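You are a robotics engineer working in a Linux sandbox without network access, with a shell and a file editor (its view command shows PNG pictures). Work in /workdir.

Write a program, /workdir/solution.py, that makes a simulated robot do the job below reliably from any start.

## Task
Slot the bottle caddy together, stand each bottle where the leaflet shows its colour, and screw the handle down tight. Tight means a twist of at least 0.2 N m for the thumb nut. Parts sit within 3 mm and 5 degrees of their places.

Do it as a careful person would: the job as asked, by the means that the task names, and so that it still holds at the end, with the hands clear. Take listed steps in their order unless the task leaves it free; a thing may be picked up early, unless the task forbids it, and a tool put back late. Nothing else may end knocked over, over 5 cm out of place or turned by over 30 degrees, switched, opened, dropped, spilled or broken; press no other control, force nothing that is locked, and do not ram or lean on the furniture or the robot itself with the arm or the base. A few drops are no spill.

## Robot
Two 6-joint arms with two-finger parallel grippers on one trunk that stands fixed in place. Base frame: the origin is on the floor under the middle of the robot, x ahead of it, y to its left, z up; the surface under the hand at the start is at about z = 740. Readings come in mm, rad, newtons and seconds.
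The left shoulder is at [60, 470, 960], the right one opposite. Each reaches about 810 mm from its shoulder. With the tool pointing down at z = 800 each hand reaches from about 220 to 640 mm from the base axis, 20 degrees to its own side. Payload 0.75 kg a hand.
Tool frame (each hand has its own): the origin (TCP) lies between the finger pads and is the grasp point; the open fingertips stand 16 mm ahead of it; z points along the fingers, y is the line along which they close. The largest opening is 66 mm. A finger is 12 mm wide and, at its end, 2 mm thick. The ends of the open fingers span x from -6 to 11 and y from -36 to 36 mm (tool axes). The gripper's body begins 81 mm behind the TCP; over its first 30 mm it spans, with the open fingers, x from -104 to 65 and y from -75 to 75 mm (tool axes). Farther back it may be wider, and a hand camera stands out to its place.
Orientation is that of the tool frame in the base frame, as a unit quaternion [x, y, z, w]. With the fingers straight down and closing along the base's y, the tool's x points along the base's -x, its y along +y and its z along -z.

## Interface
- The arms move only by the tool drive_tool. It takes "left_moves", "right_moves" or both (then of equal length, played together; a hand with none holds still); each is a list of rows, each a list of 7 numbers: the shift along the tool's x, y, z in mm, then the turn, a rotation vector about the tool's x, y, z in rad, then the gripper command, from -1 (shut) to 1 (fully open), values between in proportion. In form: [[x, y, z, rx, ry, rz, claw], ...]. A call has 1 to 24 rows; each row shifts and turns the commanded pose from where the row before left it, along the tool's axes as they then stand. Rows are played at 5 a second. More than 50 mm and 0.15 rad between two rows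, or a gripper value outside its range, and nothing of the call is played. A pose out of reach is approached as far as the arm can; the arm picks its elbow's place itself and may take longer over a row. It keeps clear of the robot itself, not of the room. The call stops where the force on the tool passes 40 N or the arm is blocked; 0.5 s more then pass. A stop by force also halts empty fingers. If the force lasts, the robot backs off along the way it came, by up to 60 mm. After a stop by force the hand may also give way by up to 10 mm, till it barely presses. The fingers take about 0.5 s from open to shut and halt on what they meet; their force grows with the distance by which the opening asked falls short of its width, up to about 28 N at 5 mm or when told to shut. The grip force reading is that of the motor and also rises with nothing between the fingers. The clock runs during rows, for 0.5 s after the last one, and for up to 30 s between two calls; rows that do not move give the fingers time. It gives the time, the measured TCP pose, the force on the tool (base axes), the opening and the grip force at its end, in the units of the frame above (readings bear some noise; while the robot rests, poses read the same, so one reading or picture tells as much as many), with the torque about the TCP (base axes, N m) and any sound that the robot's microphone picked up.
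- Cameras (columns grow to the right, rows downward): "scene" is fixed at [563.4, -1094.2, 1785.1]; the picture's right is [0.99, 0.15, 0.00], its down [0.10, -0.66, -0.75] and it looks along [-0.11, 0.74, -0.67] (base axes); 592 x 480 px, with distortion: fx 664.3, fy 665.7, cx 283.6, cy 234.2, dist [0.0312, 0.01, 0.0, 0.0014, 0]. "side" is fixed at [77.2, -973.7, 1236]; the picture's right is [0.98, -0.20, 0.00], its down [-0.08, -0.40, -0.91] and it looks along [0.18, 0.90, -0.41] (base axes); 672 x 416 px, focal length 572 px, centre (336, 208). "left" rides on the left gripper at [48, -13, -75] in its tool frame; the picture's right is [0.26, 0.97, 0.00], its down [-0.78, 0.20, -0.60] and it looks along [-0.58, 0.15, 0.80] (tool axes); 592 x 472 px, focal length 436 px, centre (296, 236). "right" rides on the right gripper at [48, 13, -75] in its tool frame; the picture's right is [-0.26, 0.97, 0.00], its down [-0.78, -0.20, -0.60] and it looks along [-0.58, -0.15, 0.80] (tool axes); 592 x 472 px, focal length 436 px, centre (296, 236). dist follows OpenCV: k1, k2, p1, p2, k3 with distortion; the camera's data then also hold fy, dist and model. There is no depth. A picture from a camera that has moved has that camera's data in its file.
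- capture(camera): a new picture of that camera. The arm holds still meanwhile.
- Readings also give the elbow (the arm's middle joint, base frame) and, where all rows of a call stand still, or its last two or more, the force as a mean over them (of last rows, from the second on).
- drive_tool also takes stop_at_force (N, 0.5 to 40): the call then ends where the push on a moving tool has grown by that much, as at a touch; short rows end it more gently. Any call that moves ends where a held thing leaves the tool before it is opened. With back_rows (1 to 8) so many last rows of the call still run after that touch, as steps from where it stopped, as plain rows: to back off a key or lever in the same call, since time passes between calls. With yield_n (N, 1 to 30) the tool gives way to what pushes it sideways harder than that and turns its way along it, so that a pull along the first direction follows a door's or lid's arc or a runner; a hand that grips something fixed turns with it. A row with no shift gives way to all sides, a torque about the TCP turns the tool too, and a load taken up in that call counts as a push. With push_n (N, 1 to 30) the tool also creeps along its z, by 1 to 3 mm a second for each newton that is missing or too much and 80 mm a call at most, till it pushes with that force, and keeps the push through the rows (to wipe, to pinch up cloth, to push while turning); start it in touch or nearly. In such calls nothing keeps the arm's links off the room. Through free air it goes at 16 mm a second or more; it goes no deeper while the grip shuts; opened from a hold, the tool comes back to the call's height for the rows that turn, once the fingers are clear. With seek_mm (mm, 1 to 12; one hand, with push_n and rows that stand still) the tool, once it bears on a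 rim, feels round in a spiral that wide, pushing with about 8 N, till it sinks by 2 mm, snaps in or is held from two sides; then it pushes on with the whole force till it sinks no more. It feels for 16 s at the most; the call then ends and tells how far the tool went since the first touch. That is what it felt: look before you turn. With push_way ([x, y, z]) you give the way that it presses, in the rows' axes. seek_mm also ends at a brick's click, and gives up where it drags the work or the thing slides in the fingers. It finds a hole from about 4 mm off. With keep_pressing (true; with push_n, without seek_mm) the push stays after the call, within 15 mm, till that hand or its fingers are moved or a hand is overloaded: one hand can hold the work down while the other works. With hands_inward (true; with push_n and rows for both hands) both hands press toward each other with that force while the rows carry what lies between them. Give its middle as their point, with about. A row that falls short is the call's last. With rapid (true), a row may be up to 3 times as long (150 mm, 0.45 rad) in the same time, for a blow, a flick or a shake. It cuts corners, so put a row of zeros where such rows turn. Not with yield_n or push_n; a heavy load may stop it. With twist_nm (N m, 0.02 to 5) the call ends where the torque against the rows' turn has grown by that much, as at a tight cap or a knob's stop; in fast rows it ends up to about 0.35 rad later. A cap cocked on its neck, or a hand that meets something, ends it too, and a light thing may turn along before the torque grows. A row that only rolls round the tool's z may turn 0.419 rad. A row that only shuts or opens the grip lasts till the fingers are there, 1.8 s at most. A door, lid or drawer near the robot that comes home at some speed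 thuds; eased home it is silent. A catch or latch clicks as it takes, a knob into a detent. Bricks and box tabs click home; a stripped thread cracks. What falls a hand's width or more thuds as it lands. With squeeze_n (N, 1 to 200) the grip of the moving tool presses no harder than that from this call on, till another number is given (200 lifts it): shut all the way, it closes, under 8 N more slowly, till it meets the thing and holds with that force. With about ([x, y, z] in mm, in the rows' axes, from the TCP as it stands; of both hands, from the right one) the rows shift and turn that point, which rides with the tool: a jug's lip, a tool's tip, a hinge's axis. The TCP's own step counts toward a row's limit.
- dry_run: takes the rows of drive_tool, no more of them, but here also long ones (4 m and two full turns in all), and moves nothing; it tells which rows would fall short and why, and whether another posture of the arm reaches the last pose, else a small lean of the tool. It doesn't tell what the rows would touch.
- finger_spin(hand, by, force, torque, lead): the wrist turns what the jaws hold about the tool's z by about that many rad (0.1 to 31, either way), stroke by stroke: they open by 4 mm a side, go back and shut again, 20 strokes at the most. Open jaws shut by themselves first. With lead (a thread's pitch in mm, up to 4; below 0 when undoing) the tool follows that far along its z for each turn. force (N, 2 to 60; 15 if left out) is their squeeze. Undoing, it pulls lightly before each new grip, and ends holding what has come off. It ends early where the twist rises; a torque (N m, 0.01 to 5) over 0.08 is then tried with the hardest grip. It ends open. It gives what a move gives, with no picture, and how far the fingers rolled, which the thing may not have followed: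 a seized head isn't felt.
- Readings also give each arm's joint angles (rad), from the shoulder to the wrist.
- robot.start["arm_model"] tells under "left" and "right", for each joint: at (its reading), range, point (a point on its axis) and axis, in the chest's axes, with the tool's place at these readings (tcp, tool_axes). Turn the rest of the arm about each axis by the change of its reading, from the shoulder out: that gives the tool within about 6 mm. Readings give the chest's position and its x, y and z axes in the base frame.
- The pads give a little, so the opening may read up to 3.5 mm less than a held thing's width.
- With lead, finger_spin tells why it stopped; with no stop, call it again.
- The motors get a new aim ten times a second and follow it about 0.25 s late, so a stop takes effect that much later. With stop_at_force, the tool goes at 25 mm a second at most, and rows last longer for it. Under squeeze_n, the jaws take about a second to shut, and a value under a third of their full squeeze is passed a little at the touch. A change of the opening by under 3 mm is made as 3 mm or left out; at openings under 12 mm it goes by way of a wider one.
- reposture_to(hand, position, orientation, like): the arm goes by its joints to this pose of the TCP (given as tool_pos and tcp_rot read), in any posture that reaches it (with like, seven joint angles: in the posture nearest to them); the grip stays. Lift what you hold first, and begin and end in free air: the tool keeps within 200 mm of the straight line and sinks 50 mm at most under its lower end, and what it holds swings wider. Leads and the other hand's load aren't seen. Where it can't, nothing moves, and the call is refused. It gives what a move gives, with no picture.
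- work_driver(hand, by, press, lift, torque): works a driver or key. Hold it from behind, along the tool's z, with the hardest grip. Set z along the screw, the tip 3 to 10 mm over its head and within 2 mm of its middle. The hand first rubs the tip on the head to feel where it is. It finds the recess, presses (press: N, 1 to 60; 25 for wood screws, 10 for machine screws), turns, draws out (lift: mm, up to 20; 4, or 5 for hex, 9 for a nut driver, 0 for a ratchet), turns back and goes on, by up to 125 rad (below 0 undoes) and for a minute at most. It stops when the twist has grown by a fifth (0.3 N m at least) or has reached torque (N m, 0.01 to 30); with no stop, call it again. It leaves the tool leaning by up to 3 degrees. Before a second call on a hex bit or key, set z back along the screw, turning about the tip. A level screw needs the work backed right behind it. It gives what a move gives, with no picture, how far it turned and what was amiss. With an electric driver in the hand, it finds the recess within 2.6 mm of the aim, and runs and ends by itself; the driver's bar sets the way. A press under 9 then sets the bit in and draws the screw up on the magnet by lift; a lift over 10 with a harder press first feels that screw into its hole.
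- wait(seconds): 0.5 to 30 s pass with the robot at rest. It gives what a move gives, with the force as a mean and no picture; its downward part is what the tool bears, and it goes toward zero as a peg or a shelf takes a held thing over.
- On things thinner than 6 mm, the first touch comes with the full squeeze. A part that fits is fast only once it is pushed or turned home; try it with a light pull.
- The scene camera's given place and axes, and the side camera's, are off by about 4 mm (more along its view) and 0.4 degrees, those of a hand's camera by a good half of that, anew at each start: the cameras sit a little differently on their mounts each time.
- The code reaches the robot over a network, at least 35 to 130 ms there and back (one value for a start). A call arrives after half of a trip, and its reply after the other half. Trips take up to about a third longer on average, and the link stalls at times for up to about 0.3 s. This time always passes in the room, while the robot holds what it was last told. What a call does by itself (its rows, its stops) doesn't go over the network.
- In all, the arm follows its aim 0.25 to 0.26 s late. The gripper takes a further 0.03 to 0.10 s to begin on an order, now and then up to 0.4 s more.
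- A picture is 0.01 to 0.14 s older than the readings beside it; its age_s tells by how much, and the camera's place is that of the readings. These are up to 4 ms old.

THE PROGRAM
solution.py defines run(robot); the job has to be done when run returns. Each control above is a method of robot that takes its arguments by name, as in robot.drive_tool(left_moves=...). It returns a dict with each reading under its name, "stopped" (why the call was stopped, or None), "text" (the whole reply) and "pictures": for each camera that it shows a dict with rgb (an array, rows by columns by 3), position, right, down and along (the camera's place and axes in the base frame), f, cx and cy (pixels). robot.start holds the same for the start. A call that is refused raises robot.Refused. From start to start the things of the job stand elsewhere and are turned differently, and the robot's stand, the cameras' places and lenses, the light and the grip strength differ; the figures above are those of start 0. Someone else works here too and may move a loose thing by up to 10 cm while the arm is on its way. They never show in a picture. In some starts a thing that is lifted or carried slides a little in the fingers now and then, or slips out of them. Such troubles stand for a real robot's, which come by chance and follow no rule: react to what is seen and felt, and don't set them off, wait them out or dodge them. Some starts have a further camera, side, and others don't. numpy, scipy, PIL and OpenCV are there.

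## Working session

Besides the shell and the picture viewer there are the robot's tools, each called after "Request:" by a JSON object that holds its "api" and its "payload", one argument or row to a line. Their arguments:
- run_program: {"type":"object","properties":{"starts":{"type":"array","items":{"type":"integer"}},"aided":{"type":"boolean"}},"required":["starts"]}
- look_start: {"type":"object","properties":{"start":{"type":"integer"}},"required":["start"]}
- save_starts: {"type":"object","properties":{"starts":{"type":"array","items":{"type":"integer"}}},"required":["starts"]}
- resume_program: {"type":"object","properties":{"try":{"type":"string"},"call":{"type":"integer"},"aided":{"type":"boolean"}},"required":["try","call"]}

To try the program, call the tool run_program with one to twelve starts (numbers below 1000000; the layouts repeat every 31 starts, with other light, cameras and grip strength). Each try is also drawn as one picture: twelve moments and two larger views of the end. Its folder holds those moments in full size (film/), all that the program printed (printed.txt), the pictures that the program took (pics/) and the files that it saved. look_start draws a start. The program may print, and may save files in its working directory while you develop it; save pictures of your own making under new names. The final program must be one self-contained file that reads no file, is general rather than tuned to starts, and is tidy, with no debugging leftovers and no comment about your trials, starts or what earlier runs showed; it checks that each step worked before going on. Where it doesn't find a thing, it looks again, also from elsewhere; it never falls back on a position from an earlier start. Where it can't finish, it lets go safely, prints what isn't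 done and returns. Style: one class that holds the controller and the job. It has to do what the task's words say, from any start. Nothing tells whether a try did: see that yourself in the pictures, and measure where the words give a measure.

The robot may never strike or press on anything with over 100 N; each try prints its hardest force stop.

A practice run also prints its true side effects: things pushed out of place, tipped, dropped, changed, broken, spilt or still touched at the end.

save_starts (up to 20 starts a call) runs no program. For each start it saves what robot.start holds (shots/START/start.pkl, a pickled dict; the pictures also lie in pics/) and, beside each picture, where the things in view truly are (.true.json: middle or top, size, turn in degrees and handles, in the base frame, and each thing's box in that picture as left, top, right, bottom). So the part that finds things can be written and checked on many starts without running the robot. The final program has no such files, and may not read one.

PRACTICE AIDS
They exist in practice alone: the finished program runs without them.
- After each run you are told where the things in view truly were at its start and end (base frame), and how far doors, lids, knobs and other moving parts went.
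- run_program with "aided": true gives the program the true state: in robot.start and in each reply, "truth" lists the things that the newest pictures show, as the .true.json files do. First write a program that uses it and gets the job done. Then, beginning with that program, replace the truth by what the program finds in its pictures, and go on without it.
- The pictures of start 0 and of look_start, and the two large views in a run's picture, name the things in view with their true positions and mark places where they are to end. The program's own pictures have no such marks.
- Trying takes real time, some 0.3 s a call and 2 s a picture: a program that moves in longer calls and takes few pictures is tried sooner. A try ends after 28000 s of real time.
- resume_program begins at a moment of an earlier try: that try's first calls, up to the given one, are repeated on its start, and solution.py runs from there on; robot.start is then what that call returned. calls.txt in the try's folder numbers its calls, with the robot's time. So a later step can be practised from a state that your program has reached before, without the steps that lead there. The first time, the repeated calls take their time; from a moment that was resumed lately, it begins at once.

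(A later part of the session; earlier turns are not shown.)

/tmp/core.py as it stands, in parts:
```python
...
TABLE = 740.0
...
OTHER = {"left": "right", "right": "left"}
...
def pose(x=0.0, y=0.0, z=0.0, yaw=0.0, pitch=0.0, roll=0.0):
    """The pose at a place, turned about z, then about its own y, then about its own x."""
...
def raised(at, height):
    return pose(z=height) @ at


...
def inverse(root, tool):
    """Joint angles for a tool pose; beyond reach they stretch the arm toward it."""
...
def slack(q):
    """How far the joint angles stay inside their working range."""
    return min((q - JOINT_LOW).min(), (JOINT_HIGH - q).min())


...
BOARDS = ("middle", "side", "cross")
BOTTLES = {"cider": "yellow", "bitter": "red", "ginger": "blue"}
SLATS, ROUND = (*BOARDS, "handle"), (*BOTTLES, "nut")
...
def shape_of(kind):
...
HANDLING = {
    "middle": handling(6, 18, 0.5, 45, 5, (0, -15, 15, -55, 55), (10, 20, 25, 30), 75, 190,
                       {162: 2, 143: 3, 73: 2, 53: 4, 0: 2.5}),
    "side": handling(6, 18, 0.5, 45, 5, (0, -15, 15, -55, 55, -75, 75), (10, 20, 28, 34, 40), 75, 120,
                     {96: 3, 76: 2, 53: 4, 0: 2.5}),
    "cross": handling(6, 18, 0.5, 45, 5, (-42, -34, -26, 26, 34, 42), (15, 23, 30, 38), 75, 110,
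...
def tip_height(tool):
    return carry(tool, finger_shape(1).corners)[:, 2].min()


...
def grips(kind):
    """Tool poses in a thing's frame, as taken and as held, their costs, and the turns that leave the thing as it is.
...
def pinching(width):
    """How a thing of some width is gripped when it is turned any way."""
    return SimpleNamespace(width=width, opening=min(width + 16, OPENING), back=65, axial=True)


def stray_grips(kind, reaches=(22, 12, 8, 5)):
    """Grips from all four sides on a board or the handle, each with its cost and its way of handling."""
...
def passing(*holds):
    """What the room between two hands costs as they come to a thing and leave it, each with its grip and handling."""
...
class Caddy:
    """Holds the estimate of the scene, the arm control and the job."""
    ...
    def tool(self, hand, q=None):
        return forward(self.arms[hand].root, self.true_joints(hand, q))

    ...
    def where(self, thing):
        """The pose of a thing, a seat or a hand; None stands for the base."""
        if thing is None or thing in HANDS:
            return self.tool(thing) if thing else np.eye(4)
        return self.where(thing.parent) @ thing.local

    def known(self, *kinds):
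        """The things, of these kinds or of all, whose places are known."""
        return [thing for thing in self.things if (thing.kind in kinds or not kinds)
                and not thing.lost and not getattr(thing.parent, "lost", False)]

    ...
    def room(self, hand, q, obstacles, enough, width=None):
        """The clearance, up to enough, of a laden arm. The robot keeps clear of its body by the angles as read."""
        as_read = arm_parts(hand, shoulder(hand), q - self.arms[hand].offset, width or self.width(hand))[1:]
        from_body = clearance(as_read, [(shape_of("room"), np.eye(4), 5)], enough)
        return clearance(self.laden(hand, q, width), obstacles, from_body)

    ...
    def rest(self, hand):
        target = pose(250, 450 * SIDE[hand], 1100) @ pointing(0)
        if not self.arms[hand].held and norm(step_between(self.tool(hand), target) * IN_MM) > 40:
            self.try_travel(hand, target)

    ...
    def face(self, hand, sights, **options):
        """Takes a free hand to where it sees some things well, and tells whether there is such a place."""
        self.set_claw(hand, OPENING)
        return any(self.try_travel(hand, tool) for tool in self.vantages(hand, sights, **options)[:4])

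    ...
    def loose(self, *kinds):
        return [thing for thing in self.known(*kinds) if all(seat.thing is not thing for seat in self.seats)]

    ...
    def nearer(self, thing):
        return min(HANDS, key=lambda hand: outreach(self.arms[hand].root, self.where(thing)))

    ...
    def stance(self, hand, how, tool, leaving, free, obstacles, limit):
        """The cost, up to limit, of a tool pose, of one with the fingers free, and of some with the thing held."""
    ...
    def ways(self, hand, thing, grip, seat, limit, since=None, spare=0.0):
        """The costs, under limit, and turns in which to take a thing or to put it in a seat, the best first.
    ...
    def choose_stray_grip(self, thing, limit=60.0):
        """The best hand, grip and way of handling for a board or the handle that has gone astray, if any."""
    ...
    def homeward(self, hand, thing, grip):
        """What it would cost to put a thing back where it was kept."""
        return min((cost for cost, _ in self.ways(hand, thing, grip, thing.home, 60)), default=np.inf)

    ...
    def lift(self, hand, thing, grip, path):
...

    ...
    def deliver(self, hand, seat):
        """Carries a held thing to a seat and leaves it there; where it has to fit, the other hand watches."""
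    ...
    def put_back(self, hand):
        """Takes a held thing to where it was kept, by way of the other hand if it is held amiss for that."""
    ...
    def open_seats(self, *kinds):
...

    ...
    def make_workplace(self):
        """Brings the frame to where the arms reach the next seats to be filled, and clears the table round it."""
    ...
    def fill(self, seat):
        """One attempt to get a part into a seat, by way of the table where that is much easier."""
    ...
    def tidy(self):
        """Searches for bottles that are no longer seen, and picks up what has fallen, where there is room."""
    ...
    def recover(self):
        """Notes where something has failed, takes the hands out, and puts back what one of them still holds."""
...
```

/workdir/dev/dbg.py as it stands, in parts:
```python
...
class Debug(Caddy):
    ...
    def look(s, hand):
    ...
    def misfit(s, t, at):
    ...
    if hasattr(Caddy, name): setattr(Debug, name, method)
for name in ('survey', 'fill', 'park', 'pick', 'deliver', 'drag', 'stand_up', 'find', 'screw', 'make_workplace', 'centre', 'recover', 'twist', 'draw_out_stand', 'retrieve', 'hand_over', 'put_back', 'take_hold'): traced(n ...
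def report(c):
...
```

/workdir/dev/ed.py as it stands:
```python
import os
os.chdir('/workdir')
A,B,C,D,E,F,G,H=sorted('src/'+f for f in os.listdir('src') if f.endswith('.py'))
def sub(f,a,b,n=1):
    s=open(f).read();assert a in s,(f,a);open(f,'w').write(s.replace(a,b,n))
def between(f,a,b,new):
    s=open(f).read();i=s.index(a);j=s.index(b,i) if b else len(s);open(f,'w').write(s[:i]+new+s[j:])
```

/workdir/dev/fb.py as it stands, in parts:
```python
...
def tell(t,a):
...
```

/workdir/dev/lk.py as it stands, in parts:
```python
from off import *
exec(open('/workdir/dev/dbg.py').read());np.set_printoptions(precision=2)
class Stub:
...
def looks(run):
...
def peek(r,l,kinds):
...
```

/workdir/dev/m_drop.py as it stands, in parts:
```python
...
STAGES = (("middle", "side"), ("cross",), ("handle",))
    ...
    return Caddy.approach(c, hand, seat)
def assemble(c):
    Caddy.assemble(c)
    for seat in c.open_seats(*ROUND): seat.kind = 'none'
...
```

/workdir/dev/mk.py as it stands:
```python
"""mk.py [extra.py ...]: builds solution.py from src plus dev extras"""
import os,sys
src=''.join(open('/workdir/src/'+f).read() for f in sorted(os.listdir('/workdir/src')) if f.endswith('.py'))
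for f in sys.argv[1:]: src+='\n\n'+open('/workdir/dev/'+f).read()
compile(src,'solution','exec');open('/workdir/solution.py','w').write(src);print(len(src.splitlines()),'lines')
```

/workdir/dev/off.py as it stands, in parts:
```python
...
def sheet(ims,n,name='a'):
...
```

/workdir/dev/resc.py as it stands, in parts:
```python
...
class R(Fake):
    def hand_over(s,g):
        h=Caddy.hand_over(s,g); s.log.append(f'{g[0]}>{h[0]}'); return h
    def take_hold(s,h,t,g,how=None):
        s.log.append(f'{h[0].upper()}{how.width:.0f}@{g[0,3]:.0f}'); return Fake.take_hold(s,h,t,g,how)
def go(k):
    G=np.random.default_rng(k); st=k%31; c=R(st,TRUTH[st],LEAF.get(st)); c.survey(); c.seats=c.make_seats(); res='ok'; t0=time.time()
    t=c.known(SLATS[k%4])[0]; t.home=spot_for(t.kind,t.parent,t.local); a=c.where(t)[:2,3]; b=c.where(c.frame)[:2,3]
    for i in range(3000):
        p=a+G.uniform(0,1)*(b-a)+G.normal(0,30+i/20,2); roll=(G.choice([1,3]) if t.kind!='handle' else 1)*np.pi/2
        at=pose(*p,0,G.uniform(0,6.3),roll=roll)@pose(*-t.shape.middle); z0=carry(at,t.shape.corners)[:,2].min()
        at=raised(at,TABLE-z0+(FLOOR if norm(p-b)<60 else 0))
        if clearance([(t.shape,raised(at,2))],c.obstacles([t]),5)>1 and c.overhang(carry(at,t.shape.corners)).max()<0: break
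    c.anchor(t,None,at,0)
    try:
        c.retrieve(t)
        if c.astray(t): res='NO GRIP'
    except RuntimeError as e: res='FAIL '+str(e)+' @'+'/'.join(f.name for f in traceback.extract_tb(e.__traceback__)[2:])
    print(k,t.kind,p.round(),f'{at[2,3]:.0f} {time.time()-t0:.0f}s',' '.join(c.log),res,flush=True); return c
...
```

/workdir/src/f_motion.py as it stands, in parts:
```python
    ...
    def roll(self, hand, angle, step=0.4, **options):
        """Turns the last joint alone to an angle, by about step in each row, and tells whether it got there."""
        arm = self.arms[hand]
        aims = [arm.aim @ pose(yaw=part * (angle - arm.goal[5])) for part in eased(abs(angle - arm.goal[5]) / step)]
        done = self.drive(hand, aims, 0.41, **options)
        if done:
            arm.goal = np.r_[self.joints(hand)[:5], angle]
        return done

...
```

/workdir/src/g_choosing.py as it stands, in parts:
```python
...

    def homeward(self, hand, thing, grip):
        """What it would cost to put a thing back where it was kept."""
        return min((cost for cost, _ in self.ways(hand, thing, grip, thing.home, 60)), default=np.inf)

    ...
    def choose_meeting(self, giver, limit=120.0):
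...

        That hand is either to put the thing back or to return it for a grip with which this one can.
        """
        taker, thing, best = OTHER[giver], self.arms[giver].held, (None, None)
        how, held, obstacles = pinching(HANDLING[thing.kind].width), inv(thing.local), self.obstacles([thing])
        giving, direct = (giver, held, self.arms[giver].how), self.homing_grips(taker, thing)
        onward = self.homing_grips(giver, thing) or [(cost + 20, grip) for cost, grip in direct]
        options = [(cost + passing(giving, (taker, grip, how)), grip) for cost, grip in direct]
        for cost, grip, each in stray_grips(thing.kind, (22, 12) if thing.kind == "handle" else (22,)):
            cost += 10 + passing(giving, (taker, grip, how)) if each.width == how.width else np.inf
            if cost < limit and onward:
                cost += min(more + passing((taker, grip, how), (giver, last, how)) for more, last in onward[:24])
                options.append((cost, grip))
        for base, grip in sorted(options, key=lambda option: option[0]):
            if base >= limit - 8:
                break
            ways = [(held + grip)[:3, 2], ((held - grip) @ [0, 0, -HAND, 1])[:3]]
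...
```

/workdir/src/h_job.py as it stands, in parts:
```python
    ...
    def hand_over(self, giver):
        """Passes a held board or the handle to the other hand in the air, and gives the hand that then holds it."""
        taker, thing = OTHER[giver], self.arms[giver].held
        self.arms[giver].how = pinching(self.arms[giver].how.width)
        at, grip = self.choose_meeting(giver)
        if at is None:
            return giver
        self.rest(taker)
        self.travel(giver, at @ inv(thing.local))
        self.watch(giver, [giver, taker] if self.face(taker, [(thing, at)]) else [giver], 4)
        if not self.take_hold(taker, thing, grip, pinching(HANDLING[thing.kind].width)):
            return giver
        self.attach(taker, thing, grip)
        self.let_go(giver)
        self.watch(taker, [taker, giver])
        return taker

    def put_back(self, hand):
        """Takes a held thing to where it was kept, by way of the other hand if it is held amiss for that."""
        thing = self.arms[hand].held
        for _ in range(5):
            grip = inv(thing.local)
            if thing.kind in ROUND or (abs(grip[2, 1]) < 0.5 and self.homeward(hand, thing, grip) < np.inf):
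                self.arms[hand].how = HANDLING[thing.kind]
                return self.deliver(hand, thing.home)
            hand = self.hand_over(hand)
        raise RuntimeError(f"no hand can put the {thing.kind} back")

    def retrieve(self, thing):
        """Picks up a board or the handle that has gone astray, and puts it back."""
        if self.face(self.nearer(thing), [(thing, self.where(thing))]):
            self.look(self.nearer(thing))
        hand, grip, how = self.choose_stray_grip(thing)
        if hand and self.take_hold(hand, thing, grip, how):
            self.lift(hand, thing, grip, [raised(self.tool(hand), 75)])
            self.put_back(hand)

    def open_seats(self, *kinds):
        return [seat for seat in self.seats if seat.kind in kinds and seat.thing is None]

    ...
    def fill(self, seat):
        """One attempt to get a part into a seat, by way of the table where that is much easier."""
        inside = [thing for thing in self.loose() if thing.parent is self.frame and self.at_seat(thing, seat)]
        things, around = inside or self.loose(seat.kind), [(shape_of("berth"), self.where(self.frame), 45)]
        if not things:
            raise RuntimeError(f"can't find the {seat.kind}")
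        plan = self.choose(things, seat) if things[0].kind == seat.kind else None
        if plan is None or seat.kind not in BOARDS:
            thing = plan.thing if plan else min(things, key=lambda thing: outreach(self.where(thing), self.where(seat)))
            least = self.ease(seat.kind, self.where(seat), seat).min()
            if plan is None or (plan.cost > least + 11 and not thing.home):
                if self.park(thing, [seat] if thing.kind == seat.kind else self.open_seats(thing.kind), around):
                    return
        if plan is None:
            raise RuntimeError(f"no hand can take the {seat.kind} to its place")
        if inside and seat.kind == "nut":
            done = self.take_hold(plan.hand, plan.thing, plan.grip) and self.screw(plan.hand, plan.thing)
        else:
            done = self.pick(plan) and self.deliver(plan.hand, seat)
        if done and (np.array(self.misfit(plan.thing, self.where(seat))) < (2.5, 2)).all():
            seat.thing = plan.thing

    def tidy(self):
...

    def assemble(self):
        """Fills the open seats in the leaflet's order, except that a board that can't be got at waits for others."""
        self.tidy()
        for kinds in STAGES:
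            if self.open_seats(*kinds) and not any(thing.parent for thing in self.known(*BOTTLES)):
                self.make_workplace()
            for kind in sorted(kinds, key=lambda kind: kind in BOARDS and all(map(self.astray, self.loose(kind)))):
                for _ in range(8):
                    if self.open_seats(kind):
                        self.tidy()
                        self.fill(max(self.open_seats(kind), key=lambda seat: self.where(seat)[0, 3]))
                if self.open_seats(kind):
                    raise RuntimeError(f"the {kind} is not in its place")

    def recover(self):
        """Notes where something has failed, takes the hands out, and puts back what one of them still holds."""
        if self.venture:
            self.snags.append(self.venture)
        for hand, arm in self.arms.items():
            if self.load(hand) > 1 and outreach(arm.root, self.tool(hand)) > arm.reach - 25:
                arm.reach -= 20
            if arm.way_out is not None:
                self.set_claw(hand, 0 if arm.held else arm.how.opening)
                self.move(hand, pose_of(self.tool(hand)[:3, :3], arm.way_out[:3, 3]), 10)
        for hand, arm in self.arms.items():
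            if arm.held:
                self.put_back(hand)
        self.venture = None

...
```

```bash
cd /workdir; grep -v "drive_\|look#\|repost\|misfit" runs/046_start200/log.txt | cut -c1-100 | sed -n '/DROP cross/,$p' | grep -v "take_hold -> True\|RECOVER\|fill RAISED" | head -64; echo; grep -v "drive_\|look#\|repost\|misfit" runs/046_start201/log.txt | cut -c1-100 | sed -n '/DROP/,$p' | head -16
```

```text
[662] DROP cross
[664] deliver RAISED the cross slipped out of the left hand
[666] SURVEY 
[709] FIND cross[439.2 316.8 851.9] 
[709] find -> True
[709] RETRIEVE cross[441.  343.5 748.1]
[711] TAKE_HOLD left cross[441.  343.3 748. ]  
[719] PUT_BACK left
[719] DELIVER left cross[422.  345.  747.7]
[761] deliver -> True
[761] put_back -> True
[761] MAKE_WORKPLACE
[761] DRAW_OUT_STAND
[761] FILL cross[465.3 129.3 751.4]
[761] PICK cross90 left lean23 cost11 at[460.1 336.1]
[761] TAKE_HOLD left cross[460.1 336.1 747.7] 
[769] pick -> True
[769] DELIVER left cross[465.4 129.4 751.4]
[770] DROP cross
[772] deliver RAISED the cross slipped out of the left hand
[774] SURVEY 
[817] FIND cross[476.8 228.3 869. ] 
[817] find -> True
[817] RETRIEVE cross[487.2 235.4 806.8]
[819] TAKE_HOLD left cross[487.2 235.3 807.1]  
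[831] PUT_BACK left
[831] HAND_OVER left
[836] TAKE_HOLD right cross[ 398.1  -19.2 1084.2]  
[846] hand_over -> right
[846] HAND_OVER right
[851] TAKE_HOLD left cross[ 419.4  -30.1 1060.1]  
[860] hand_over -> left
[860] DELIVER left cross[459.7 336.6 747.7]
[956] deliver RAISED the cross does not go into its place
[956] put_back RAISED the cross does not go into its place
[956] retrieve RAISED the cross does not go into its place
[957] PUT_BACK left
[957] DELIVER left cross[418.4 348.2 747.9]
[1031] deliver -> True
[1031] put_back -> True
[1031] SURVEY 
[1063] MAKE_WORKPLACE
[1063] DRAW_OUT_STAND
[1063] FILL cross[465.  129.8 751.4]
[1063] PICK cross84 left lean23 cost11 at[379.6 355.6]
[1063] TAKE_HOLD left cross[379.6 355.6 747.7] 
[1071] pick -> True
[1071] DELIVER left cross[465.2 129.9 751.4]
[1095] deliver -> True
[1095] FILL cross[400.6 110.7 751.5]
[1095] PICK cross90 left lean23 cost8 at[417.7 323.6]
[1095] TAKE_HOLD left cross[417.7 323.6 747.5] 
[1103] take_hold -> False
[1103] pick -> False
[1103] FILL cross[400.7 110.5 751.5]
[1103] PICK cross90 left lean23 cost9 at[417.1 323.4]
[1103] TAKE_HOLD left cross[417.1 323.4 747.6] 
[1110] take_hold -> False
[1110] pick -> False
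[1110] FILL cross[400.7 110.5 751.5]
[1110] PICK cross90 left lean23 cost12 at[417.6 323.5]
[1110] TAKE_HOLD left cross[417.6 323.5 747.3] 
[1117] take_hold -> False
[1117] pick -> False

[117] DROP middle
[119] deliver RAISED the middle slipped out of the left hand
[119] fill RAISED the middle slipped out of the left hand
[119] RECOVER
[121] SURVEY 
[164] FIND middle[508.1 336.9 847.5] 
[164] find -> True
[164] RETRIEVE middle[501.8 340.8 760.2]
[166] RETRIEVE middle[502.  340.9 760.2]
[168] RETRIEVE middle[502.  340.9 760.2]
[170] MAKE_WORKPLACE
[170] DRAW_OUT_STAND
[170] RETRIEVE middle[502.  340.9 760.1]
[172] RETRIEVE middle[502.  340.9 760.1]
[174] RETRIEVE middle[502.  340.9 760.1]
[176] FILL side[481.5 158.7 751.6]
```

```bash
cd /workdir; sed -n '/^\[719\] DELIVER/,/^\[761\]/p' runs/046_start200/log.txt | grep -v "drive_ r" | cut -c1-165 | head -24; echo; sed -n '/^\[860\] DELIVER/,/^\[956\]/p' runs/046_start200/log.txt | grep -v "drive_ r" | cut -c1-165 | head -28; cd dev; cat > /tmp/t.py <<'E'
from lk import *
r,L=looks('046_start200')
ims=[peek(r,[l for l in L if l['call']>=n and l['hand']==h][0],['cross','stand']) for n,h in ((868,'left'),(868,'right'))]
r,L=looks('046_start201')
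ims+=[peek(r,[l for l in L if l['call']>=n][0],['middle']) for n in (166,168)]
sheet(ims,2)
E
./py /tmp/t.py
```

```text
[719] DELIVER left cross[422.  345.  747.7]
[720]     drive_ l 3  t1445 [424.  397.5 896.1] F [ 2.7  0.3 -1.4] Mz 0.05 g 33.0 w 4.9  
[723]   look#294 r fra76/87 han78/90 sta62/90 cro72/92 cro71/88 | moved ['cro[ 0.4 -0.3 -0.2 -0.4 -0.8 -0. ]']
[724]   look#295 l cro87/87 sta85/38 cro90/84 gin66/85 | moved ['cro[-0.1  0.2 -0.   0.1  0.1  0.1]']
[725]     drive_ l 11  t1456 [423.2 398.5 845.8] F [0.6 0.1 1. ] Mz -0.07 g 32.7 w 4.9  
[726]   look#296 r fra75/87 han80/90 sta61/90 cro76/92 cro67/90 | moved ['cro[-0.2  0.2  0.1  0.1 -0.2 -0.1]']
[727]   look#297 l cro91/89 sta78/51 sid64/52 sid58/60 cro86/89 gin70/89 | moved ['cro[ 0.2 -0.  -0.2  0.   0.2  0.1]']
[727]   misfit cross h32 [ 0.9 -0. ] tilt 0.1
[728]     drive_ l 6  t1458 [424.  399.1 828. ] F [-0.5  0.5  2. ] Mz -0.05 g 32.7 w 4.9  
[729]   look#298 r fra76/87 han81/91 sta65/90 cro76/92 cro72/91 | moved ['cro[-3.3  0.3  3.5  0.2  5.3 -0.1]']
[730]   look#299 l cro80/86 sta73/50 sid62/39 sid68/60 mid77/31 cro79/85 bit78/60 | moved ['cro[ 0.3 -0.2 -0.2  0.   0.   0. ]']
[730]   misfit cross h14 [1.9 7.4] tilt 3.2
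[731]     drive_ l 9  t1461 [422.  396.8 844.5] F [ 0.  -0.1  0.6] Mz 0.0 g 33.3 w 4.9  
[732]   look#300 r fra76/87 han80/90 sta63/90 cro75/92 cro69/89 | moved ['cro[-2.3  1.6  0.5  1.   0.9 -0.5]']
[733]   look#301 l cro85/89 sta76/59 sid65/53 sid63/35 cro84/89 | moved ['cro[ 1.4 -0.9 -0.7  0.1 -0.1  0.2]']
[733]   misfit cross h32 [ 2.8 -0.3] tilt 1.1
[734]     drive_ l 7  t1464 [421.7 397.2 845.6] F [0.5 0.4 0.3] Mz -0.04 g 33.1 w 4.9  
[735]   look#302 r fra76/87 han80/90 sta61/90 cro75/92 cro68/88 | moved ['cro[-0.3 -0.   0.4  0.   0.   0.1]']
[736]   look#303 l cro86/89 sta76/66 sid61/53 sid63/60 cro83/88 | moved ['cro[ 0.4 -0.2 -0.2 -0.1  0.1  0.1]']
[736]   misfit cross h32 [ 1.  -0.4] tilt 0.3
[737]     drive_ l 6  t1467 [426.3 396.9 835.4] F [-2.5  0.5 16.6] Mz -0.04 g 33.6 w 4.9  
[738]   look#304 r fra77/87 han82/90 sta64/91 cro76/92 cro70/92 | moved ['cro[-1.3  6.7  1.4  7.3 -0.7 -1.4]']
[739]   look#305 l cro76/87 sta69/50 sid66/50 sid82/60 mid71/60 cro82/83 bit68/60 | moved ['cro[ 1.5 -1.  -0.8  0.5  0.   0.2]']
[739]   misfit cross h14 [1.4 8.2] tilt 3.3

[860] DELIVER left cross[459.7 336.6 747.7]
[862]     drive_ l 18  t1703 [461.8 365.1 872.6] F [ 2.7 -0.2 -0.1] Mz 0.01 g 33.1 w 4.9  
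[865]   look#357 r fra88/88 han81/90 sta55/88 sid68/90 mid67/91 cro74/67 cro60/86 | moved ['cro[-0.3  0.5  3.7 -0.2 -5.5  0.3]']
[866]   look#358 l cro76/68 han98/89 sta70/37 cro67/73 | moved ['cro[ 1.4 -0.  -2.2  0.3  1.9  0.1]']
[867]     drive_ l 11  t1712 [461.9 365.9 819.9] F [ 0.  -0.3  1. ] Mz -0.02 g 32.9 w 4.9  
[868]   look#359 r fra89/88 han81/90 sta55/87 sid68/91 mid67/91 cro69/65 cro73/83 | moved ['cro[-0.7 -0.   0.6  0.  -0.2 -0. ]']
[869]   look#360 l cro64/69 sta61/71 cro82/40 | moved ['cro[ 0.5  0.1 -1.  -0.   0.8  0.1]']
[869]   misfit cross h32 [1.6 1.1] tilt 0.8
[870]     drive_ l 6  t1715 [462.4 367.  819.9] F [-0.5 -0.4  0.7] Mz -0.02 g 33.1 w 4.9  
[871]   look#361 r fra89/88 han77/90 sta56/85 sid67/91 mid66/91 cro68/66 cro69/89 | moved ['cro[-0.6  0.   0.5  0.1 -0.2  0. ]']
[872]   look#362 l cro73/72 sta62/67 cro82/46 | moved ['cro[ 0.3 -0.  -0.6 -0.1  0.5 -0. ]']
[872]   misfit cross h32 [1.8 0.5] tilt 0.6
[873]     drive_ l 6  t1718 [462.4 365.8 820.9] F [ 0.4 -0.4  1.7] Mz 0.02 g 32.5 w 4.9  
[874]   look#363 r fra89/88 han77/90 sta56/86 sid67/91 mid66/91 cro68/67 cro71/79 | moved ['cro[-0.4  0.1  0.3  0.1 -0.6 -0.1]']
[875]   look#364 l cro77/69 sta62/69 cro84/41 | moved ['cro[ 0.2 -0.1 -0.5 -0.1  0.4 -0.1]']
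[875]   misfit cross h32 [2.2 1.3] tilt 0.5
[876]     drive_ l 6  t1721 [460.4 365.8 818.1] F [-0.8  0.1  0.9] Mz -0.02 g 33.3 w 4.9  
[877]   look#365 r fra89/88 han76/90 sta57/85 sid69/91 mid68/91 cro69/66 cro55/86 | moved ['cro[ 0.1 -0.2  0.7 -0.2 -0.3  0.1]']
[878]   look#366 l cro71/67 sta60/61 cro83/46 | moved ['cro[ 0.1  0.  -0.6 -0.   0.5  0. ]']
[878]   misfit cross h32 [ 1.2 -1.3] tilt 0.4
[879]     drive_ l 6  t1724 [463.7 365.3 810.9] F [-6.3  0.8 20.7] Mz 0.04 g 33.1 w 4.9  
[880]   look#367 r fra89/88 han81/91 sta55/85 sid67/91 mid68/91 cro63/69 cro66/88 | moved ['cro[-1.4  1.2  1.9  2.4 -3.4  0.3]']
[881]   look#368 l cro75/76 sta59/75 cro68/42 | moved ['cro[ 0.3  0.2 -0.4 -0.   0.3  0.3]']
[881]   misfit cross h14 [ 3.7 13.1] tilt 1.4
[882]     drive_ l 9  t1727 [462.1 369.  817.4] F [ 0.  -0.6  1.8] Mz -0.02 g 32.9 w 4.9  
[883]   look#369 r fra89/88 han80/90 sta55/87 sid68/91 mid67/91 cro67/65 cro62/82 | moved ['cro[-3.9 -0.4  4.6 -1.1 -6.9 -0.4]']
[884]   look#370 l sta58/70 cro86/38 | moved ['cro[-0.  0.  0. -0. -0.  0.]']
[884]   misfit cross h32 [ 4.7 10.4] tilt 3.7
```

View /workdir/view/a.png

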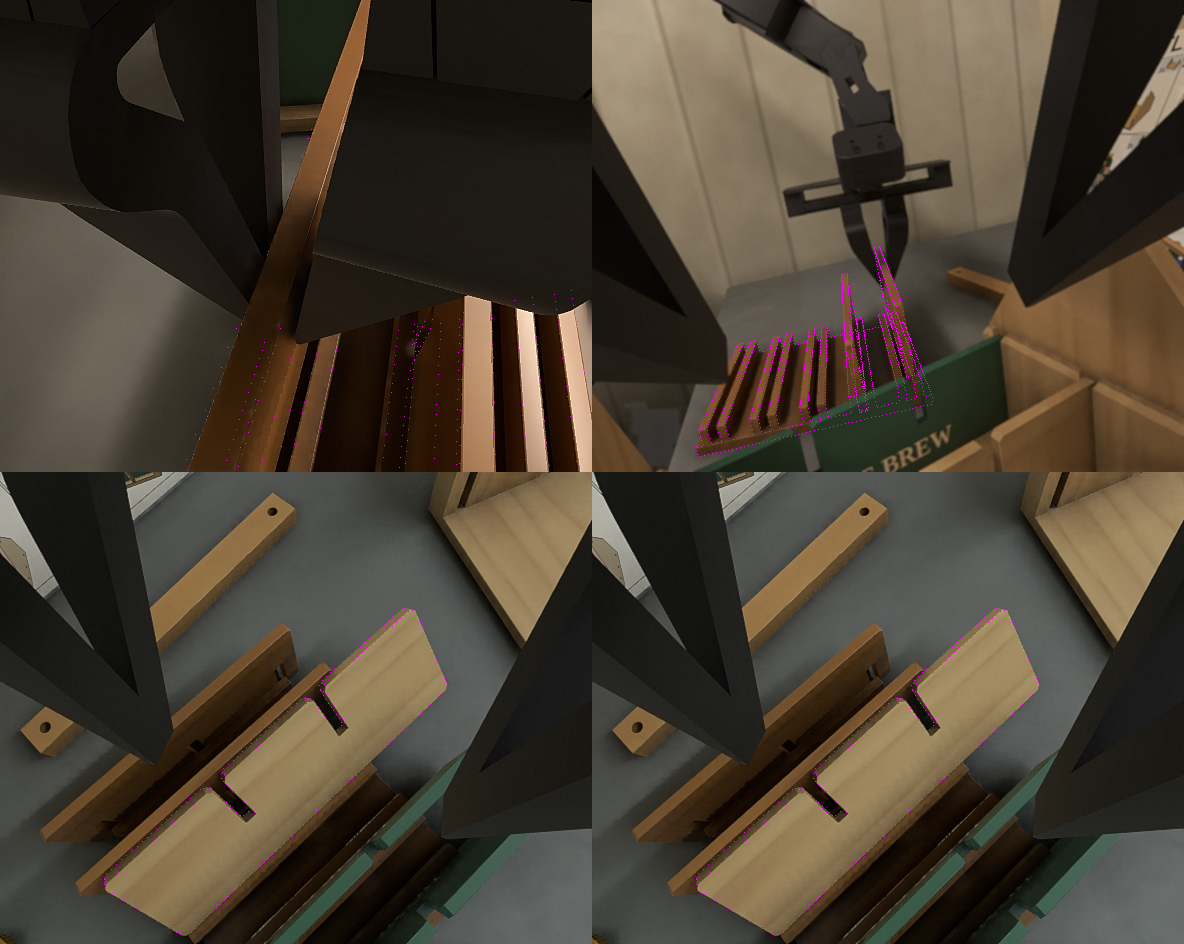

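```bash
cd /workdir/dev; cat > /tmp/e.py <<'E'
from ed import *
between(G,'    def homeward(','        for cost, grip, each in stray_grips','''    def seating_grips(self, hand, thing, seat):
        """The grips with which a hand can put a thing in a seat, each after its cost, the best first."""
        choice = grips(thing.kind)
        options = [(base + cost, turn @ grip) for base, grip in zip(choice.costs, choice.held)
                   for cost, _ in self.ways(hand, thing, grip, seat, 45)[:1] for turn in choice.turns]
        return sorted(options, key=lambda option: option[0])

    def choose_meeting(self, giver, seat, limit=120.0):
        """The best pose in the air for passing a held thing to the other hand, and that hand's grip, if any.

        That hand is either to put the thing in a seat or to return it for a grip with which this one can.
        """
        taker, thing, best = OTHER[giver], self.arms[giver].held, (None, None)
        how, held, obstacles = pinching(HANDLING[thing.kind].width), inv(thing.local), self.obstacles([thing])
        giving, direct = (giver, held, self.arms[giver].how), self.seating_grips(taker, thing, seat)
        onward = self.seating_grips(giver, thing, seat) or [(cost + 20, grip) for cost, grip in direct]
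        options = [(cost + passing(giving, (taker, grip, how)), grip) for cost, grip in direct]
''')
between(H,'    def hand_over(','        self.rest(taker)','''    def hand_over(self, giver, seat):
        """Passes a board or the handle on its way to a seat to the other hand, and gives the one that then holds it."""
        taker, thing = OTHER[giver], self.arms[giver].held
        self.arms[giver].how = pinching(self.arms[giver].how.width)
        at, grip = self.choose_meeting(giver, seat)
        if at is None:
            raise RuntimeError(f"the {giver} hand can't pass the {thing.kind} on")
''')
between(H,'    def put_back(','    def open_seats(','''    def bring(self, hand, seat):
        """Delivers a held thing, by way of the other hand if it is held amiss for that."""
        thing = self.arms[hand].held
        for _ in range(5):
            grip = inv(thing.local)
            if thing.kind in ROUND or (abs(grip[2, 1]) < 0.5 and self.ways(hand, thing, grip, seat, 60)):
                self.arms[hand].how = HANDLING[thing.kind]
                return self.deliver(hand, seat)
            hand = self.hand_over(hand, seat)
        raise RuntimeError(f"no hand gets a good grip on the {thing.kind}")

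    def retrieve(self, thing):
        """Picks up a board that has gone astray and seats it, or the handle and puts it back."""
        if self.face(self.nearer(thing), [(thing, self.where(thing))]):
            self.look(self.nearer(thing))
        hand, grip, how = self.choose_stray_grip(thing)
        if hand and self.take_hold(hand, thing, grip, how):
            self.lift(hand, thing, grip, [raised(self.tool(hand), 75)])
            seat = self.next_seat(thing.kind) if thing.kind in BOARDS else thing.home
            if self.bring(hand, seat):
                self.tick_off(thing, seat)

    def tick_off(self, thing, seat):
        if (np.array(self.misfit(thing, self.where(seat))) < (2.5, 2)).all():
            seat.thing = thing

    def next_seat(self, kind):
        return max(self.open_seats(kind), key=lambda seat: self.where(seat)[0, 3])

''')
sub(H,'''        if done and (np.array(self.misfit(plan.thing, self.where(seat))) < (2.5, 2)).all():
            seat.thing = plan.thing
''','''        if done:
            self.tick_off(plan.thing, seat)
''')
between(H,'    def assemble(','    def recover(','''    def assemble(self):
        """Fills the open seats in the leaflet's order, except that a board that can't be got at waits for others."""
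        self.tidy()
        for kinds in STAGES:
            settled = any(thing.parent for thing in self.known(*BOTTLES)) or any(map(self.astray, self.known(*BOARDS)))
            if self.open_seats(*kinds) and not settled:
                self.make_workplace()
            for kind in sorted(kinds, key=lambda kind: kind in BOARDS and all(map(self.astray, self.loose(kind)))):
                for _ in range(8):
                    if self.open_seats(kind):
                        self.tidy()
                    if self.open_seats(kind):
                        self.fill(self.next_seat(kind))
                if self.open_seats(kind):
                    raise RuntimeError(f"the {kind} is not in its place")

''')
sub(H,'self.put_back(hand)\n        self.venture','self.bring(hand, arm.held.home)\n        self.venture')
sub('dev/resc.py','def hand_over(s,g):\n        h=Caddy.hand_over(s,g)','def hand_over(s,g,seat):\n        h=Caddy.hand_over(s,g,seat)')
sub('dev/dbg.py',"'put_back'","'bring'")
sub('dev/resc.py',"    t=c.known(SLATS[k%4])[0];","""    for kinds in STAGES[:2]:
        c.make_workplace()
        if SLATS[k%4] in kinds: break
        for kind in kinds:
            while c.open_seats(kind): c.fill(c.next_seat(kind))
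    if k%4==1: c.fill(c.next_seat('middle'))
    c.log=[];t0=time.time()
    t=c.known(SLATS[k%4])[0];""")
sub('dev/resc.py',"s.log.append(f'{h[0].upper()}{how.width:.0f}@{g[0,3]:.0f}')","how and s.log.append(f'{h[0].upper()}{how.width:.0f}@{g[0,3]:.0f}')")
E
./py /tmp/e.py; cd ..; grep -n "put_back\|homeward" src/* dev/dbg.py; python dev/mk.py dbg.py m_drop.py; python dev/mk.py dbg.py; cd dev; (./py resc.py "range(0,24,2)" > /tmp/a.txt 2>&1 &  ./py resc.py "range(1,24,2)" > /tmp/b.txt 2>&1; wait); cat /tmp/a.txt /tmp/b.txt | cut -c1-170
```

```text
2627 lines
2593 lines
0 middle [406.  75.] 754 11s L62@81 R6@-45 l>r L6@15 r>l ok
2 cross [443. 310.] 743 0s  NO GRIP
4 middle [425. 146.] 754 11s L62@94 R6@-45 l>r L6@15 r>l ok
6 cross [545.  11.] 743 4s R62@-42 L6@27 r>l ok
8 middle [416.  69.] 754 13s L62@-3 R6@53 l>r L6@-15 r>l ok
10 cross [650.  65.] 743 1s  NO GRIP
12 middle [349. -47.] 754 8s R62@98 L6@15 r>l ok
14 cross [369. 209.] 743 0s  NO GRIP
16 middle [360.  79.] 754 6s L62@87 R6@15 l>r ok
18 cross [473. 414.] 743 4s L62@-9 R6@34 l>r ok
20 middle [371.  32.] 754 13s L62@3 R6@-53 l>r L6@15 r>l ok
22 cross [359. 291.] 743 0s  NO GRIP
1 side [365. 248.] 743 7s L62@-79 R6@-14 l>r ok
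3 handle [481. 161.] 752 28s L14@-3 R24@65 l>r L24@-0 r>l ok
5 side [668.  32.] 743 9s R62@95 L6@14 r>l ok
7 handle [462. 200.] 752 26s L14@-27 R24@51 l>r L24@-1 r>l ok
9 side [539. 349.] 743 12s L62@-3 R6@53 l>r L6@-15 r>l ok
11 handle [500. 314.] 752 25s L14@-51 R24@27 l>r L24@-26 r>l ok
13 side [468. 130.] 743 11s L62@2 R6@-53 l>r L6@0 r>l ok
15 handle [512. 203.] 752 2s L14@-15 FAIL the left hand can't pass the handle on @bring/hand_over/hand_over
17 side [339.  46.] 743 12s L62@3 R6@-53 l>r L6@15 r>l ok
19 handle [559. 168.] 752 26s L14@-47 R24@65 l>r L24@-30 r>l ok
21 side [500. -80.] 743 7s R62@19 L6@-55 r>l ok
23 handle [596. 271.] 752 24s L14@1 R24@-63 l>r L24@-0 r>l ok
```

```bash
cd /workdir; python dev/mk.py dbg.py m_drop.py
```

```text
2627 lines
```

Request:
{"api": "run_program", "payload": {
  "starts": [200,202,203,207],
  "aided": true
}}

```text
start 200: the program ran to its end; ended at 973 s after 495 calls; force stops 0; side effects: none; picture: runs/047_start200/film.png
truly, at the start (base frame, mm): caddy frame middle [459.0, 141.0, 834.0], turned 4.0 degrees; side board middle [308.0, 347.0, 779.0], turned -94.0 degrees; side board middle [346.0, 345.0, 779.0], turned -94.0 degrees; middle board middle [384.0, 342.0, 779.0], turned -94.0 degrees; cross board middle [422.0, 340.0, 779.0], turned -94.0 degrees; cross board middle [460.0, 337.0, 779.0], turned -94.0 degrees; bitter stubby bottle middle [579.0, -349.0, 812.0], turned -8.0 degrees; bitter stubby bottle middle [591.0, -37.0, 812.0], turned 159.0 degrees; cider stubby bottle middle [425.0, -251.0, 812.0], turned 35.0 degrees; cider stubby bottle middle [357.0, -349.0, 812.0], turned -173.0 degrees; ginger stubby bottle middle [460.0, -63.0, 812.0], turned 38.0 degrees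; ginger stubby bottle middle [692.0, -213.0, 812.0], turned -17.0 degrees; handle bar middle [610.0, 394.0, 747.0], turned 106.0 degrees; thumb nut middle [478.0, -146.0, 747.0], turned -6.0 degrees; thumb nut middle [333.0, -47.0, 747.0], turned 8.0 degrees; board stand middle [384.0, 342.0, 751.0], turned -94.0 degrees
truly, at the end (base frame, mm): caddy frame middle [405.0, 113.0, 834.0], turned 13.0 degrees; side board middle [421.0, 46.0, 783.0], turned 13.0 degrees; side board middle [390.0, 179.0, 783.0], turned 13.0 degrees; middle board middle [386.0, 329.0, 765.0], turned -94.0 degrees; cross board middle [424.0, 339.0, 779.0], turned -94.0 degrees; cross board middle [460.0, 337.0, 779.0], turned -94.0 degrees; bitter stubby bottle middle [579.0, -349.0, 812.0], turned -8.0 degrees; bitter stubby bottle middle [591.0, -37.0, 812.0], turned 159.0 degrees; cider stubby bottle middle [425.0, -251.0, 812.0], turned 35.0 degrees; cider stubby bottle middle [357.0, -349.0, 812.0], turned -173.0 degrees; ginger stubby bottle middle [460.0, -63.0, 812.0], turned 38.0 degrees; ginger stubby bottle middle [692.0, -213.0, 812.0], turned -17.0 degrees; handle bar middle [610.0, 394.0, 747.0], turned 106.0 degrees; thumb nut middle [478.0, -146.0, 747.0], turned -6.0 degrees; thumb nut middle [333.0, -47.0, 747.0], turned 8.0 degrees; board stand middle [384.0, 342.0, 751.0], turned -94.0 degrees
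DROP middle 0.11 [387.9 327.1 841. ]
DROP side 0.68 [ 382.3  148.2 1011.8]
DROP side 0.13 [355.5 332.7 828.9]
Trouble: no hand can take the middle to its place
Trouble: no hand can take the middle to its place
Trouble: no hand can take the middle to its place
The caddy is assembled, filled and screwed tight.
bottles  twists []
calls 495 looks 208 cpu 258

start 202: the program ran to its end; ended at 1332 s after 626 calls; force stops 0; side effects: hb caddy side b on the floor; picture: runs/047_start202/film.png
truly, at the start (base frame, mm): caddy frame middle [468.0, -35.0, 834.0], turned 76.0 degrees; side board middle [339.0, 297.0, 779.0], turned -112.0 degrees; side board middle [375.0, 283.0, 779.0], turned -112.0 degrees; middle board middle [410.0, 269.0, 779.0], turned -112.0 degrees; cross board middle [445.0, 255.0, 779.0], turned -112.0 degrees; cross board middle [481.0, 241.0, 779.0], turned -112.0 degrees; bitter stubby bottle middle [284.0, -415.0, 812.0], turned 66.0 degrees; bitter stubby bottle middle [542.0, -332.0, 812.0], turned 61.0 degrees; cider stubby bottle middle [302.0, -520.0, 812.0], turned 156.0 degrees; cider stubby bottle middle [529.0, -238.0, 812.0], turned 161.0 degrees; ginger stubby bottle middle [383.0, -238.0, 812.0], turned 13.0 degrees; ginger stubby bottle middle [281.0, -178.0, 812.0], turned -73.0 degrees; handle bar middle [551.0, 230.0, 747.0], turned -102.0 degrees; thumb nut middle [249.0, -57.0, 747.0], turned -67.0 degrees; thumb nut middle [363.0, 97.0, 747.0], turned 160.0 degrees; board stand middle [410.0, 269.0, 751.0], turned -112.0 degrees
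truly, at the end (base frame, mm): caddy frame middle [354.0, 27.0, 834.0], turned 87.0 degrees; side board middle [421.0, 24.0, 783.0], turned -93.0 degrees; side board middle [183.0, 473.0, 3.0], turned -98.0 degrees; middle board middle [354.0, 27.0, 783.0], turned -93.0 degrees; cross board middle [445.0, 255.0, 779.0], turned -112.0 degrees; cross board middle [481.0, 244.0, 779.0], turned -112.0 degrees; bitter stubby bottle middle [284.0, -415.0, 812.0], turned 66.0 degrees; bitter stubby bottle middle [542.0, -332.0, 812.0], turned 61.0 degrees; cider stubby bottle middle [302.0, -520.0, 812.0], turned 156.0 degrees; cider stubby bottle middle [529.0, -238.0, 812.0], turned 161.0 degrees; ginger stubby bottle middle [383.0, -238.0, 812.0], turned 13.0 degrees; ginger stubby bottle middle [281.0, -178.0, 812.0], turned -73.0 degrees; handle bar middle [551.0, 230.0, 747.0], turned -102.0 degrees; thumb nut middle [257.0, -301.0, 747.0], turned -96.0 degrees; thumb nut middle [465.0, 457.0, 747.0], turned -51.0 degrees; board stand middle [409.0, 269.0, 751.0], turned -112.0 degrees
DROP middle 0.49 [410.9 263.4 992.5]
DROP side 0.66 [402.1 193.  966. ]
DROP side 0.66 [ 311.2  148.  1023.6]
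Trouble: can't find the side
Trouble: can't find the side
Trouble: can't find the side
The caddy is assembled, filled and screwed tight.
bottles  twists []
calls 626 looks 250 cpu 364

start 203: the program ran to its end; ended at 1426 s after 703 calls; force stops 0; side effects: none; picture: runs/047_start203/film.png
truly, at the start (base frame, mm): caddy frame middle [514.0, 61.0, 834.0], turned 108.0 degrees; side board middle [233.0, 291.0, 779.0], turned -72.0 degrees; side board middle [269.0, 303.0, 779.0], turned -72.0 degrees; middle board middle [305.0, 315.0, 779.0], turned -72.0 degrees; cross board middle [341.0, 327.0, 779.0], turned -72.0 degrees; cross board middle [377.0, 339.0, 779.0], turned -72.0 degrees; bitter stubby bottle middle [400.0, -347.0, 812.0], turned -62.0 degrees; bitter stubby bottle middle [403.0, -167.0, 812.0], turned 152.0 degrees; cider stubby bottle middle [277.0, -65.0, 812.0], turned -8.0 degrees; cider stubby bottle middle [540.0, -128.0, 812.0], turned 8.0 degrees; ginger stubby bottle middle [310.0, 36.0, 812.0], turned -180.0 degrees; ginger stubby bottle middle [356.0, -497.0, 812.0], turned -149.0 degrees; handle bar middle [498.0, 417.0, 747.0], turned -85.0 degrees; thumb nut middle [310.0, 131.0, 747.0], turned 52.0 degrees; thumb nut middle [368.0, -39.0, 747.0], turned 49.0 degrees; board stand middle [305.0, 315.0, 751.0], turned -72.0 degrees
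truly, at the end (base frame, mm): caddy frame middle [475.0, 122.0, 834.0], turned 116.0 degrees; side board middle [413.0, 93.0, 783.0], turned 116.0 degrees; side board middle [536.0, 152.0, 783.0], turned 116.0 degrees; middle board middle [474.0, 122.0, 783.0], turned -64.0 degrees; cross board middle [459.0, 152.0, 783.0], turned -154.0 degrees; cross board middle [489.0, 92.0, 783.0], turned 26.0 degrees; bitter stubby bottle middle [400.0, -347.0, 812.0], turned -62.0 degrees; bitter stubby bottle middle [403.0, -167.0, 812.0], turned 152.0 degrees; cider stubby bottle middle [277.0, -65.0, 812.0], turned -8.0 degrees; cider stubby bottle middle [540.0, -128.0, 812.0], turned 8.0 degrees; ginger stubby bottle middle [310.0, 36.0, 812.0], turned -180.0 degrees; ginger stubby bottle middle [356.0, -497.0, 812.0], turned -149.0 degrees; handle bar middle [475.0, 122.0, 913.0], turned 116.0 degrees; thumb nut middle [310.0, 131.0, 747.0], turned 51.0 degrees; thumb nut middle [368.0, -39.0, 747.0], turned 49.0 degrees; board stand middle [299.0, 312.0, 751.0], turned -71.0 degrees
DROP middle 0.11 [313.  315.5 832.3]
DROP side 0.35 [355.8 248.1 952.1]
DROP side 0.57 [341.8 174.5 862.7]
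DROP cross 0.37 [403.3 323.6 986.3]
DROP cross 0.48 [337.8 285.7 886.2]
DROP handle 0.21 [506.8 419.8 843. ]
The caddy is assembled, filled and screwed tight.
bottles  twists []
calls 703 looks 281 cpu 333

start 207: the program ran to its end; ended at 1566 s after 792 calls; force stops 0; side effects: none; picture: runs/047_start207/film.png
truly, at the start (base frame, mm): caddy frame middle [501.0, 1.0, 834.0], turned -164.0 degrees; side board middle [334.0, 264.0, 779.0], turned -112.0 degrees; side board middle [370.0, 250.0, 779.0], turned -112.0 degrees; middle board middle [405.0, 236.0, 779.0], turned -112.0 degrees; cross board middle [440.0, 221.0, 779.0], turned -112.0 degrees; cross board middle [475.0, 207.0, 779.0], turned -112.0 degrees; bitter stubby bottle middle [362.0, -429.0, 812.0], turned 69.0 degrees; bitter stubby bottle middle [577.0, -442.0, 812.0], turned 89.0 degrees; cider stubby bottle middle [588.0, -318.0, 812.0], turned 123.0 degrees; cider stubby bottle middle [457.0, -299.0, 812.0], turned -71.0 degrees; ginger stubby bottle middle [308.0, 3.0, 812.0], turned -1.0 degrees; ginger stubby bottle middle [320.0, -328.0, 812.0], turned -117.0 degrees; handle bar middle [544.0, 268.0, 747.0], turned -88.0 degrees; thumb nut middle [344.0, -221.0, 747.0], turned 59.0 degrees; thumb nut middle [257.0, 185.0, 747.0], turned 54.0 degrees; board stand middle [405.0, 236.0, 751.0], turned -112.0 degrees
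truly, at the end (base frame, mm): caddy frame middle [357.0, 4.0, 834.0], turned -177.0 degrees; side board middle [361.0, -65.0, 783.0], turned 3.0 degrees; side board middle [355.0, 71.0, 783.0], turned -177.0 degrees; middle board middle [358.0, 3.0, 783.0], turned 3.0 degrees; cross board middle [325.0, 1.0, 783.0], turned -87.0 degrees; cross board middle [391.0, 6.0, 783.0], turned -87.0 degrees; bitter stubby bottle middle [362.0, -429.0, 812.0], turned 69.0 degrees; bitter stubby bottle middle [577.0, -442.0, 812.0], turned 89.0 degrees; cider stubby bottle middle [588.0, -318.0, 812.0], turned 123.0 degrees; cider stubby bottle middle [457.0, -299.0, 812.0], turned -71.0 degrees; ginger stubby bottle middle [292.0, 425.0, 812.0], turned 44.0 degrees; ginger stubby bottle middle [320.0, -328.0, 812.0], turned -117.0 degrees; handle bar middle [357.0, 4.0, 913.0], turned 3.0 degrees; thumb nut middle [344.0, -221.0, 747.0], turned 59.0 degrees; thumb nut middle [255.0, 192.0, 747.0], turned 91.0 degrees; board stand middle [395.0, 241.0, 751.0], turned -117.0 degrees
DROP middle 0.10 [412.9 220.  836.8]
DROP side 0.65 [407.  143.3 897.7]
DROP side 0.57 [330.5  82.1 977.8]
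DROP cross 0.38 [439.1 160.8 868.2]
DROP cross 0.59 [408.4 117.  871.3]
DROP handle 0.37 [492.6 131.8 917.7]
The caddy is assembled, filled and screwed tight.
bottles  twists []
calls 792 looks 317 cpu 353
```

```bash
cd /workdir/dev; grep -v "drive_\|look#\|repost\|misfit" ../runs/047_start200/log.txt | cut -c1-100 | tail -12; cat > /tmp/t.py <<'E'
from lk import *
r,L=looks('047_start200')
c=at(r,'/workdir/runs/047_start200/state_end.bin');t=c.known('middle')[0];A=c.where(t);print(A)
walls=[(shape_of("table"), np.eye(4), 0), *c.obstacles([t])];names=['table','room']+[x.kind for x in c.known() if x is not t];out=[]
for cost,grip,how in stray_grips('middle'):
    tool=A@grip
    if tool[2,2]<-.5 and tip_height(tool)>TABLE-1:
        q=inverse(c.arms['left'].root,tool)
        if slack(q)>0:
            g=[c.room('left',q,[w],25,how.opening) for w in walls];out.append((min(g),names[np.argmin(g)],cost,tool[:3,3].round(),tool[:3,2].round(2),c.stance('left',how,tool,[raised(tool,h) for h in (25,50,75)],tool@pose(z=-65),walls,100)))
for o in sorted(out,key=lambda o:-o[0])[:8]: print(o)
sheet([peek(r,L[-1],['middle'])],1)
E
./py /tmp/t.py
```

```text
[451] RECOVER
[451] SURVEY 
[481] RETRIEVE middle[377.3 189.4 747.4]
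[483] RETRIEVE middle[377.3 189.4 747.4]
[485] RETRIEVE middle[377.3 189.4 747.4]
[487] RETRIEVE middle[377.3 189.4 747.4]
[489] RETRIEVE middle[377.4 189.4 747.4]
[491] RETRIEVE middle[377.4 189.3 747.4]
[493] FILL middle[403.2 111.9 751.6]
[493] PARK middle[377.4 189.3 747.4]  
[493] park -> False
[493] fill RAISED no hand can take the middle to its place
[[ -0.97  -0.07   0.22 377.35]
 [ -0.23   0.29  -0.93 189.34]
 [  0.    -0.95  -0.3  747.38]
 [  0.     0.     0.     1.  ]]
```

```bash
cd /workdir/dev; grep -v "drive_\|look#\|repost\|misfit" ../runs/047_start200/log.txt | cut -c1-100 | grep "middle\|DROP" | uniq -f1 | head -24; ./py fc.py 047_start200 | head -9
```

```text
[46] FILL middle[404.4 112.2 751.5]
[46] PICK middle78 left lean0 cost6 at[383.2 341.4]
[46] TAKE_HOLD left middle[383.2 341.4 747.8] 
[53] DELIVER left middle[404.4 112.2 751.6]
[54] DROP middle
[56] deliver RAISED the middle slipped out of the left hand
[56] fill RAISED the middle slipped out of the left hand
[101] FIND middle[388.2 326.3 842.6] 
[139] FIND middle[408.1 138.6 777.3] 
[139] RETRIEVE middle[380.4 192.2 750.9]
[141] RETRIEVE middle[380.4 192.  751.6]
[143] RETRIEVE middle[380.4 192.  751.7]
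[149] RETRIEVE middle[380.4 192.  751.8]
[159] DROP side
[257] RETRIEVE middle[380.5 191.6 750.7]
[261] RETRIEVE middle[380.4 191.6 750.8]
[263] RETRIEVE middle[380.4 191.7 750.8]
[280] DROP side
[395] RETRIEVE middle[381.2 191.7 748.7]
[399] RETRIEVE middle[381.3 191.6 748.7]
[401] RETRIEVE middle[381.5 191.5 748.7]
[403] RETRIEVE middle[381.4 191.4 748.7]
[409] FILL middle[403.3 111.8 751.6]
[409] PARK middle[381.4 191.4 748.7]  
middle 61 20 truth ['[388.0, 327.0, 793.0] yaw81 tilt0 z[762.0, 824.0]']
      -2.1 [401. 165. 758.] yaw13 tilt81 z750-766 up [ 0.2 -1.   0.2] 8.-4-46...-5--..-.... True
      -2.0 [388. 161. 752.] yaw13 tilt87 z747-757 up [ 0.2 -1.   0.1] 8.--4-5...47--..-.... True
      -6.1 [387. 162. 762.] yaw13 tilt110 z749-776 up [-0.2  0.9 -0.3] 5.----...4-5--..-.... True
      -5.5 [403. 169. 769.] yaw13 tilt57 z748-790 up [ 0.2 -0.8  0.5] -.----8...-54-..-.... True
      -3.9 [401. 165. 762.] yaw13 tilt103 z751-772 up [-0.2  0.9 -0.2] 5.4---4..4-5--..-.... True
      -4.3 [401. 166. 769.] yaw13 tilt111 z753-784 up [-0.2  0.9 -0.4] 4.4---4..4-4--..-.... True
  -> False 23s
side 166 20 truth ['[337.0, 155.0, 755.0] yaw-64 tilt90 z[752.0, 758.0]', '[345.0, 352.0, 779.0] yaw86 tilt0 z[748.0, 810.0]']
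```

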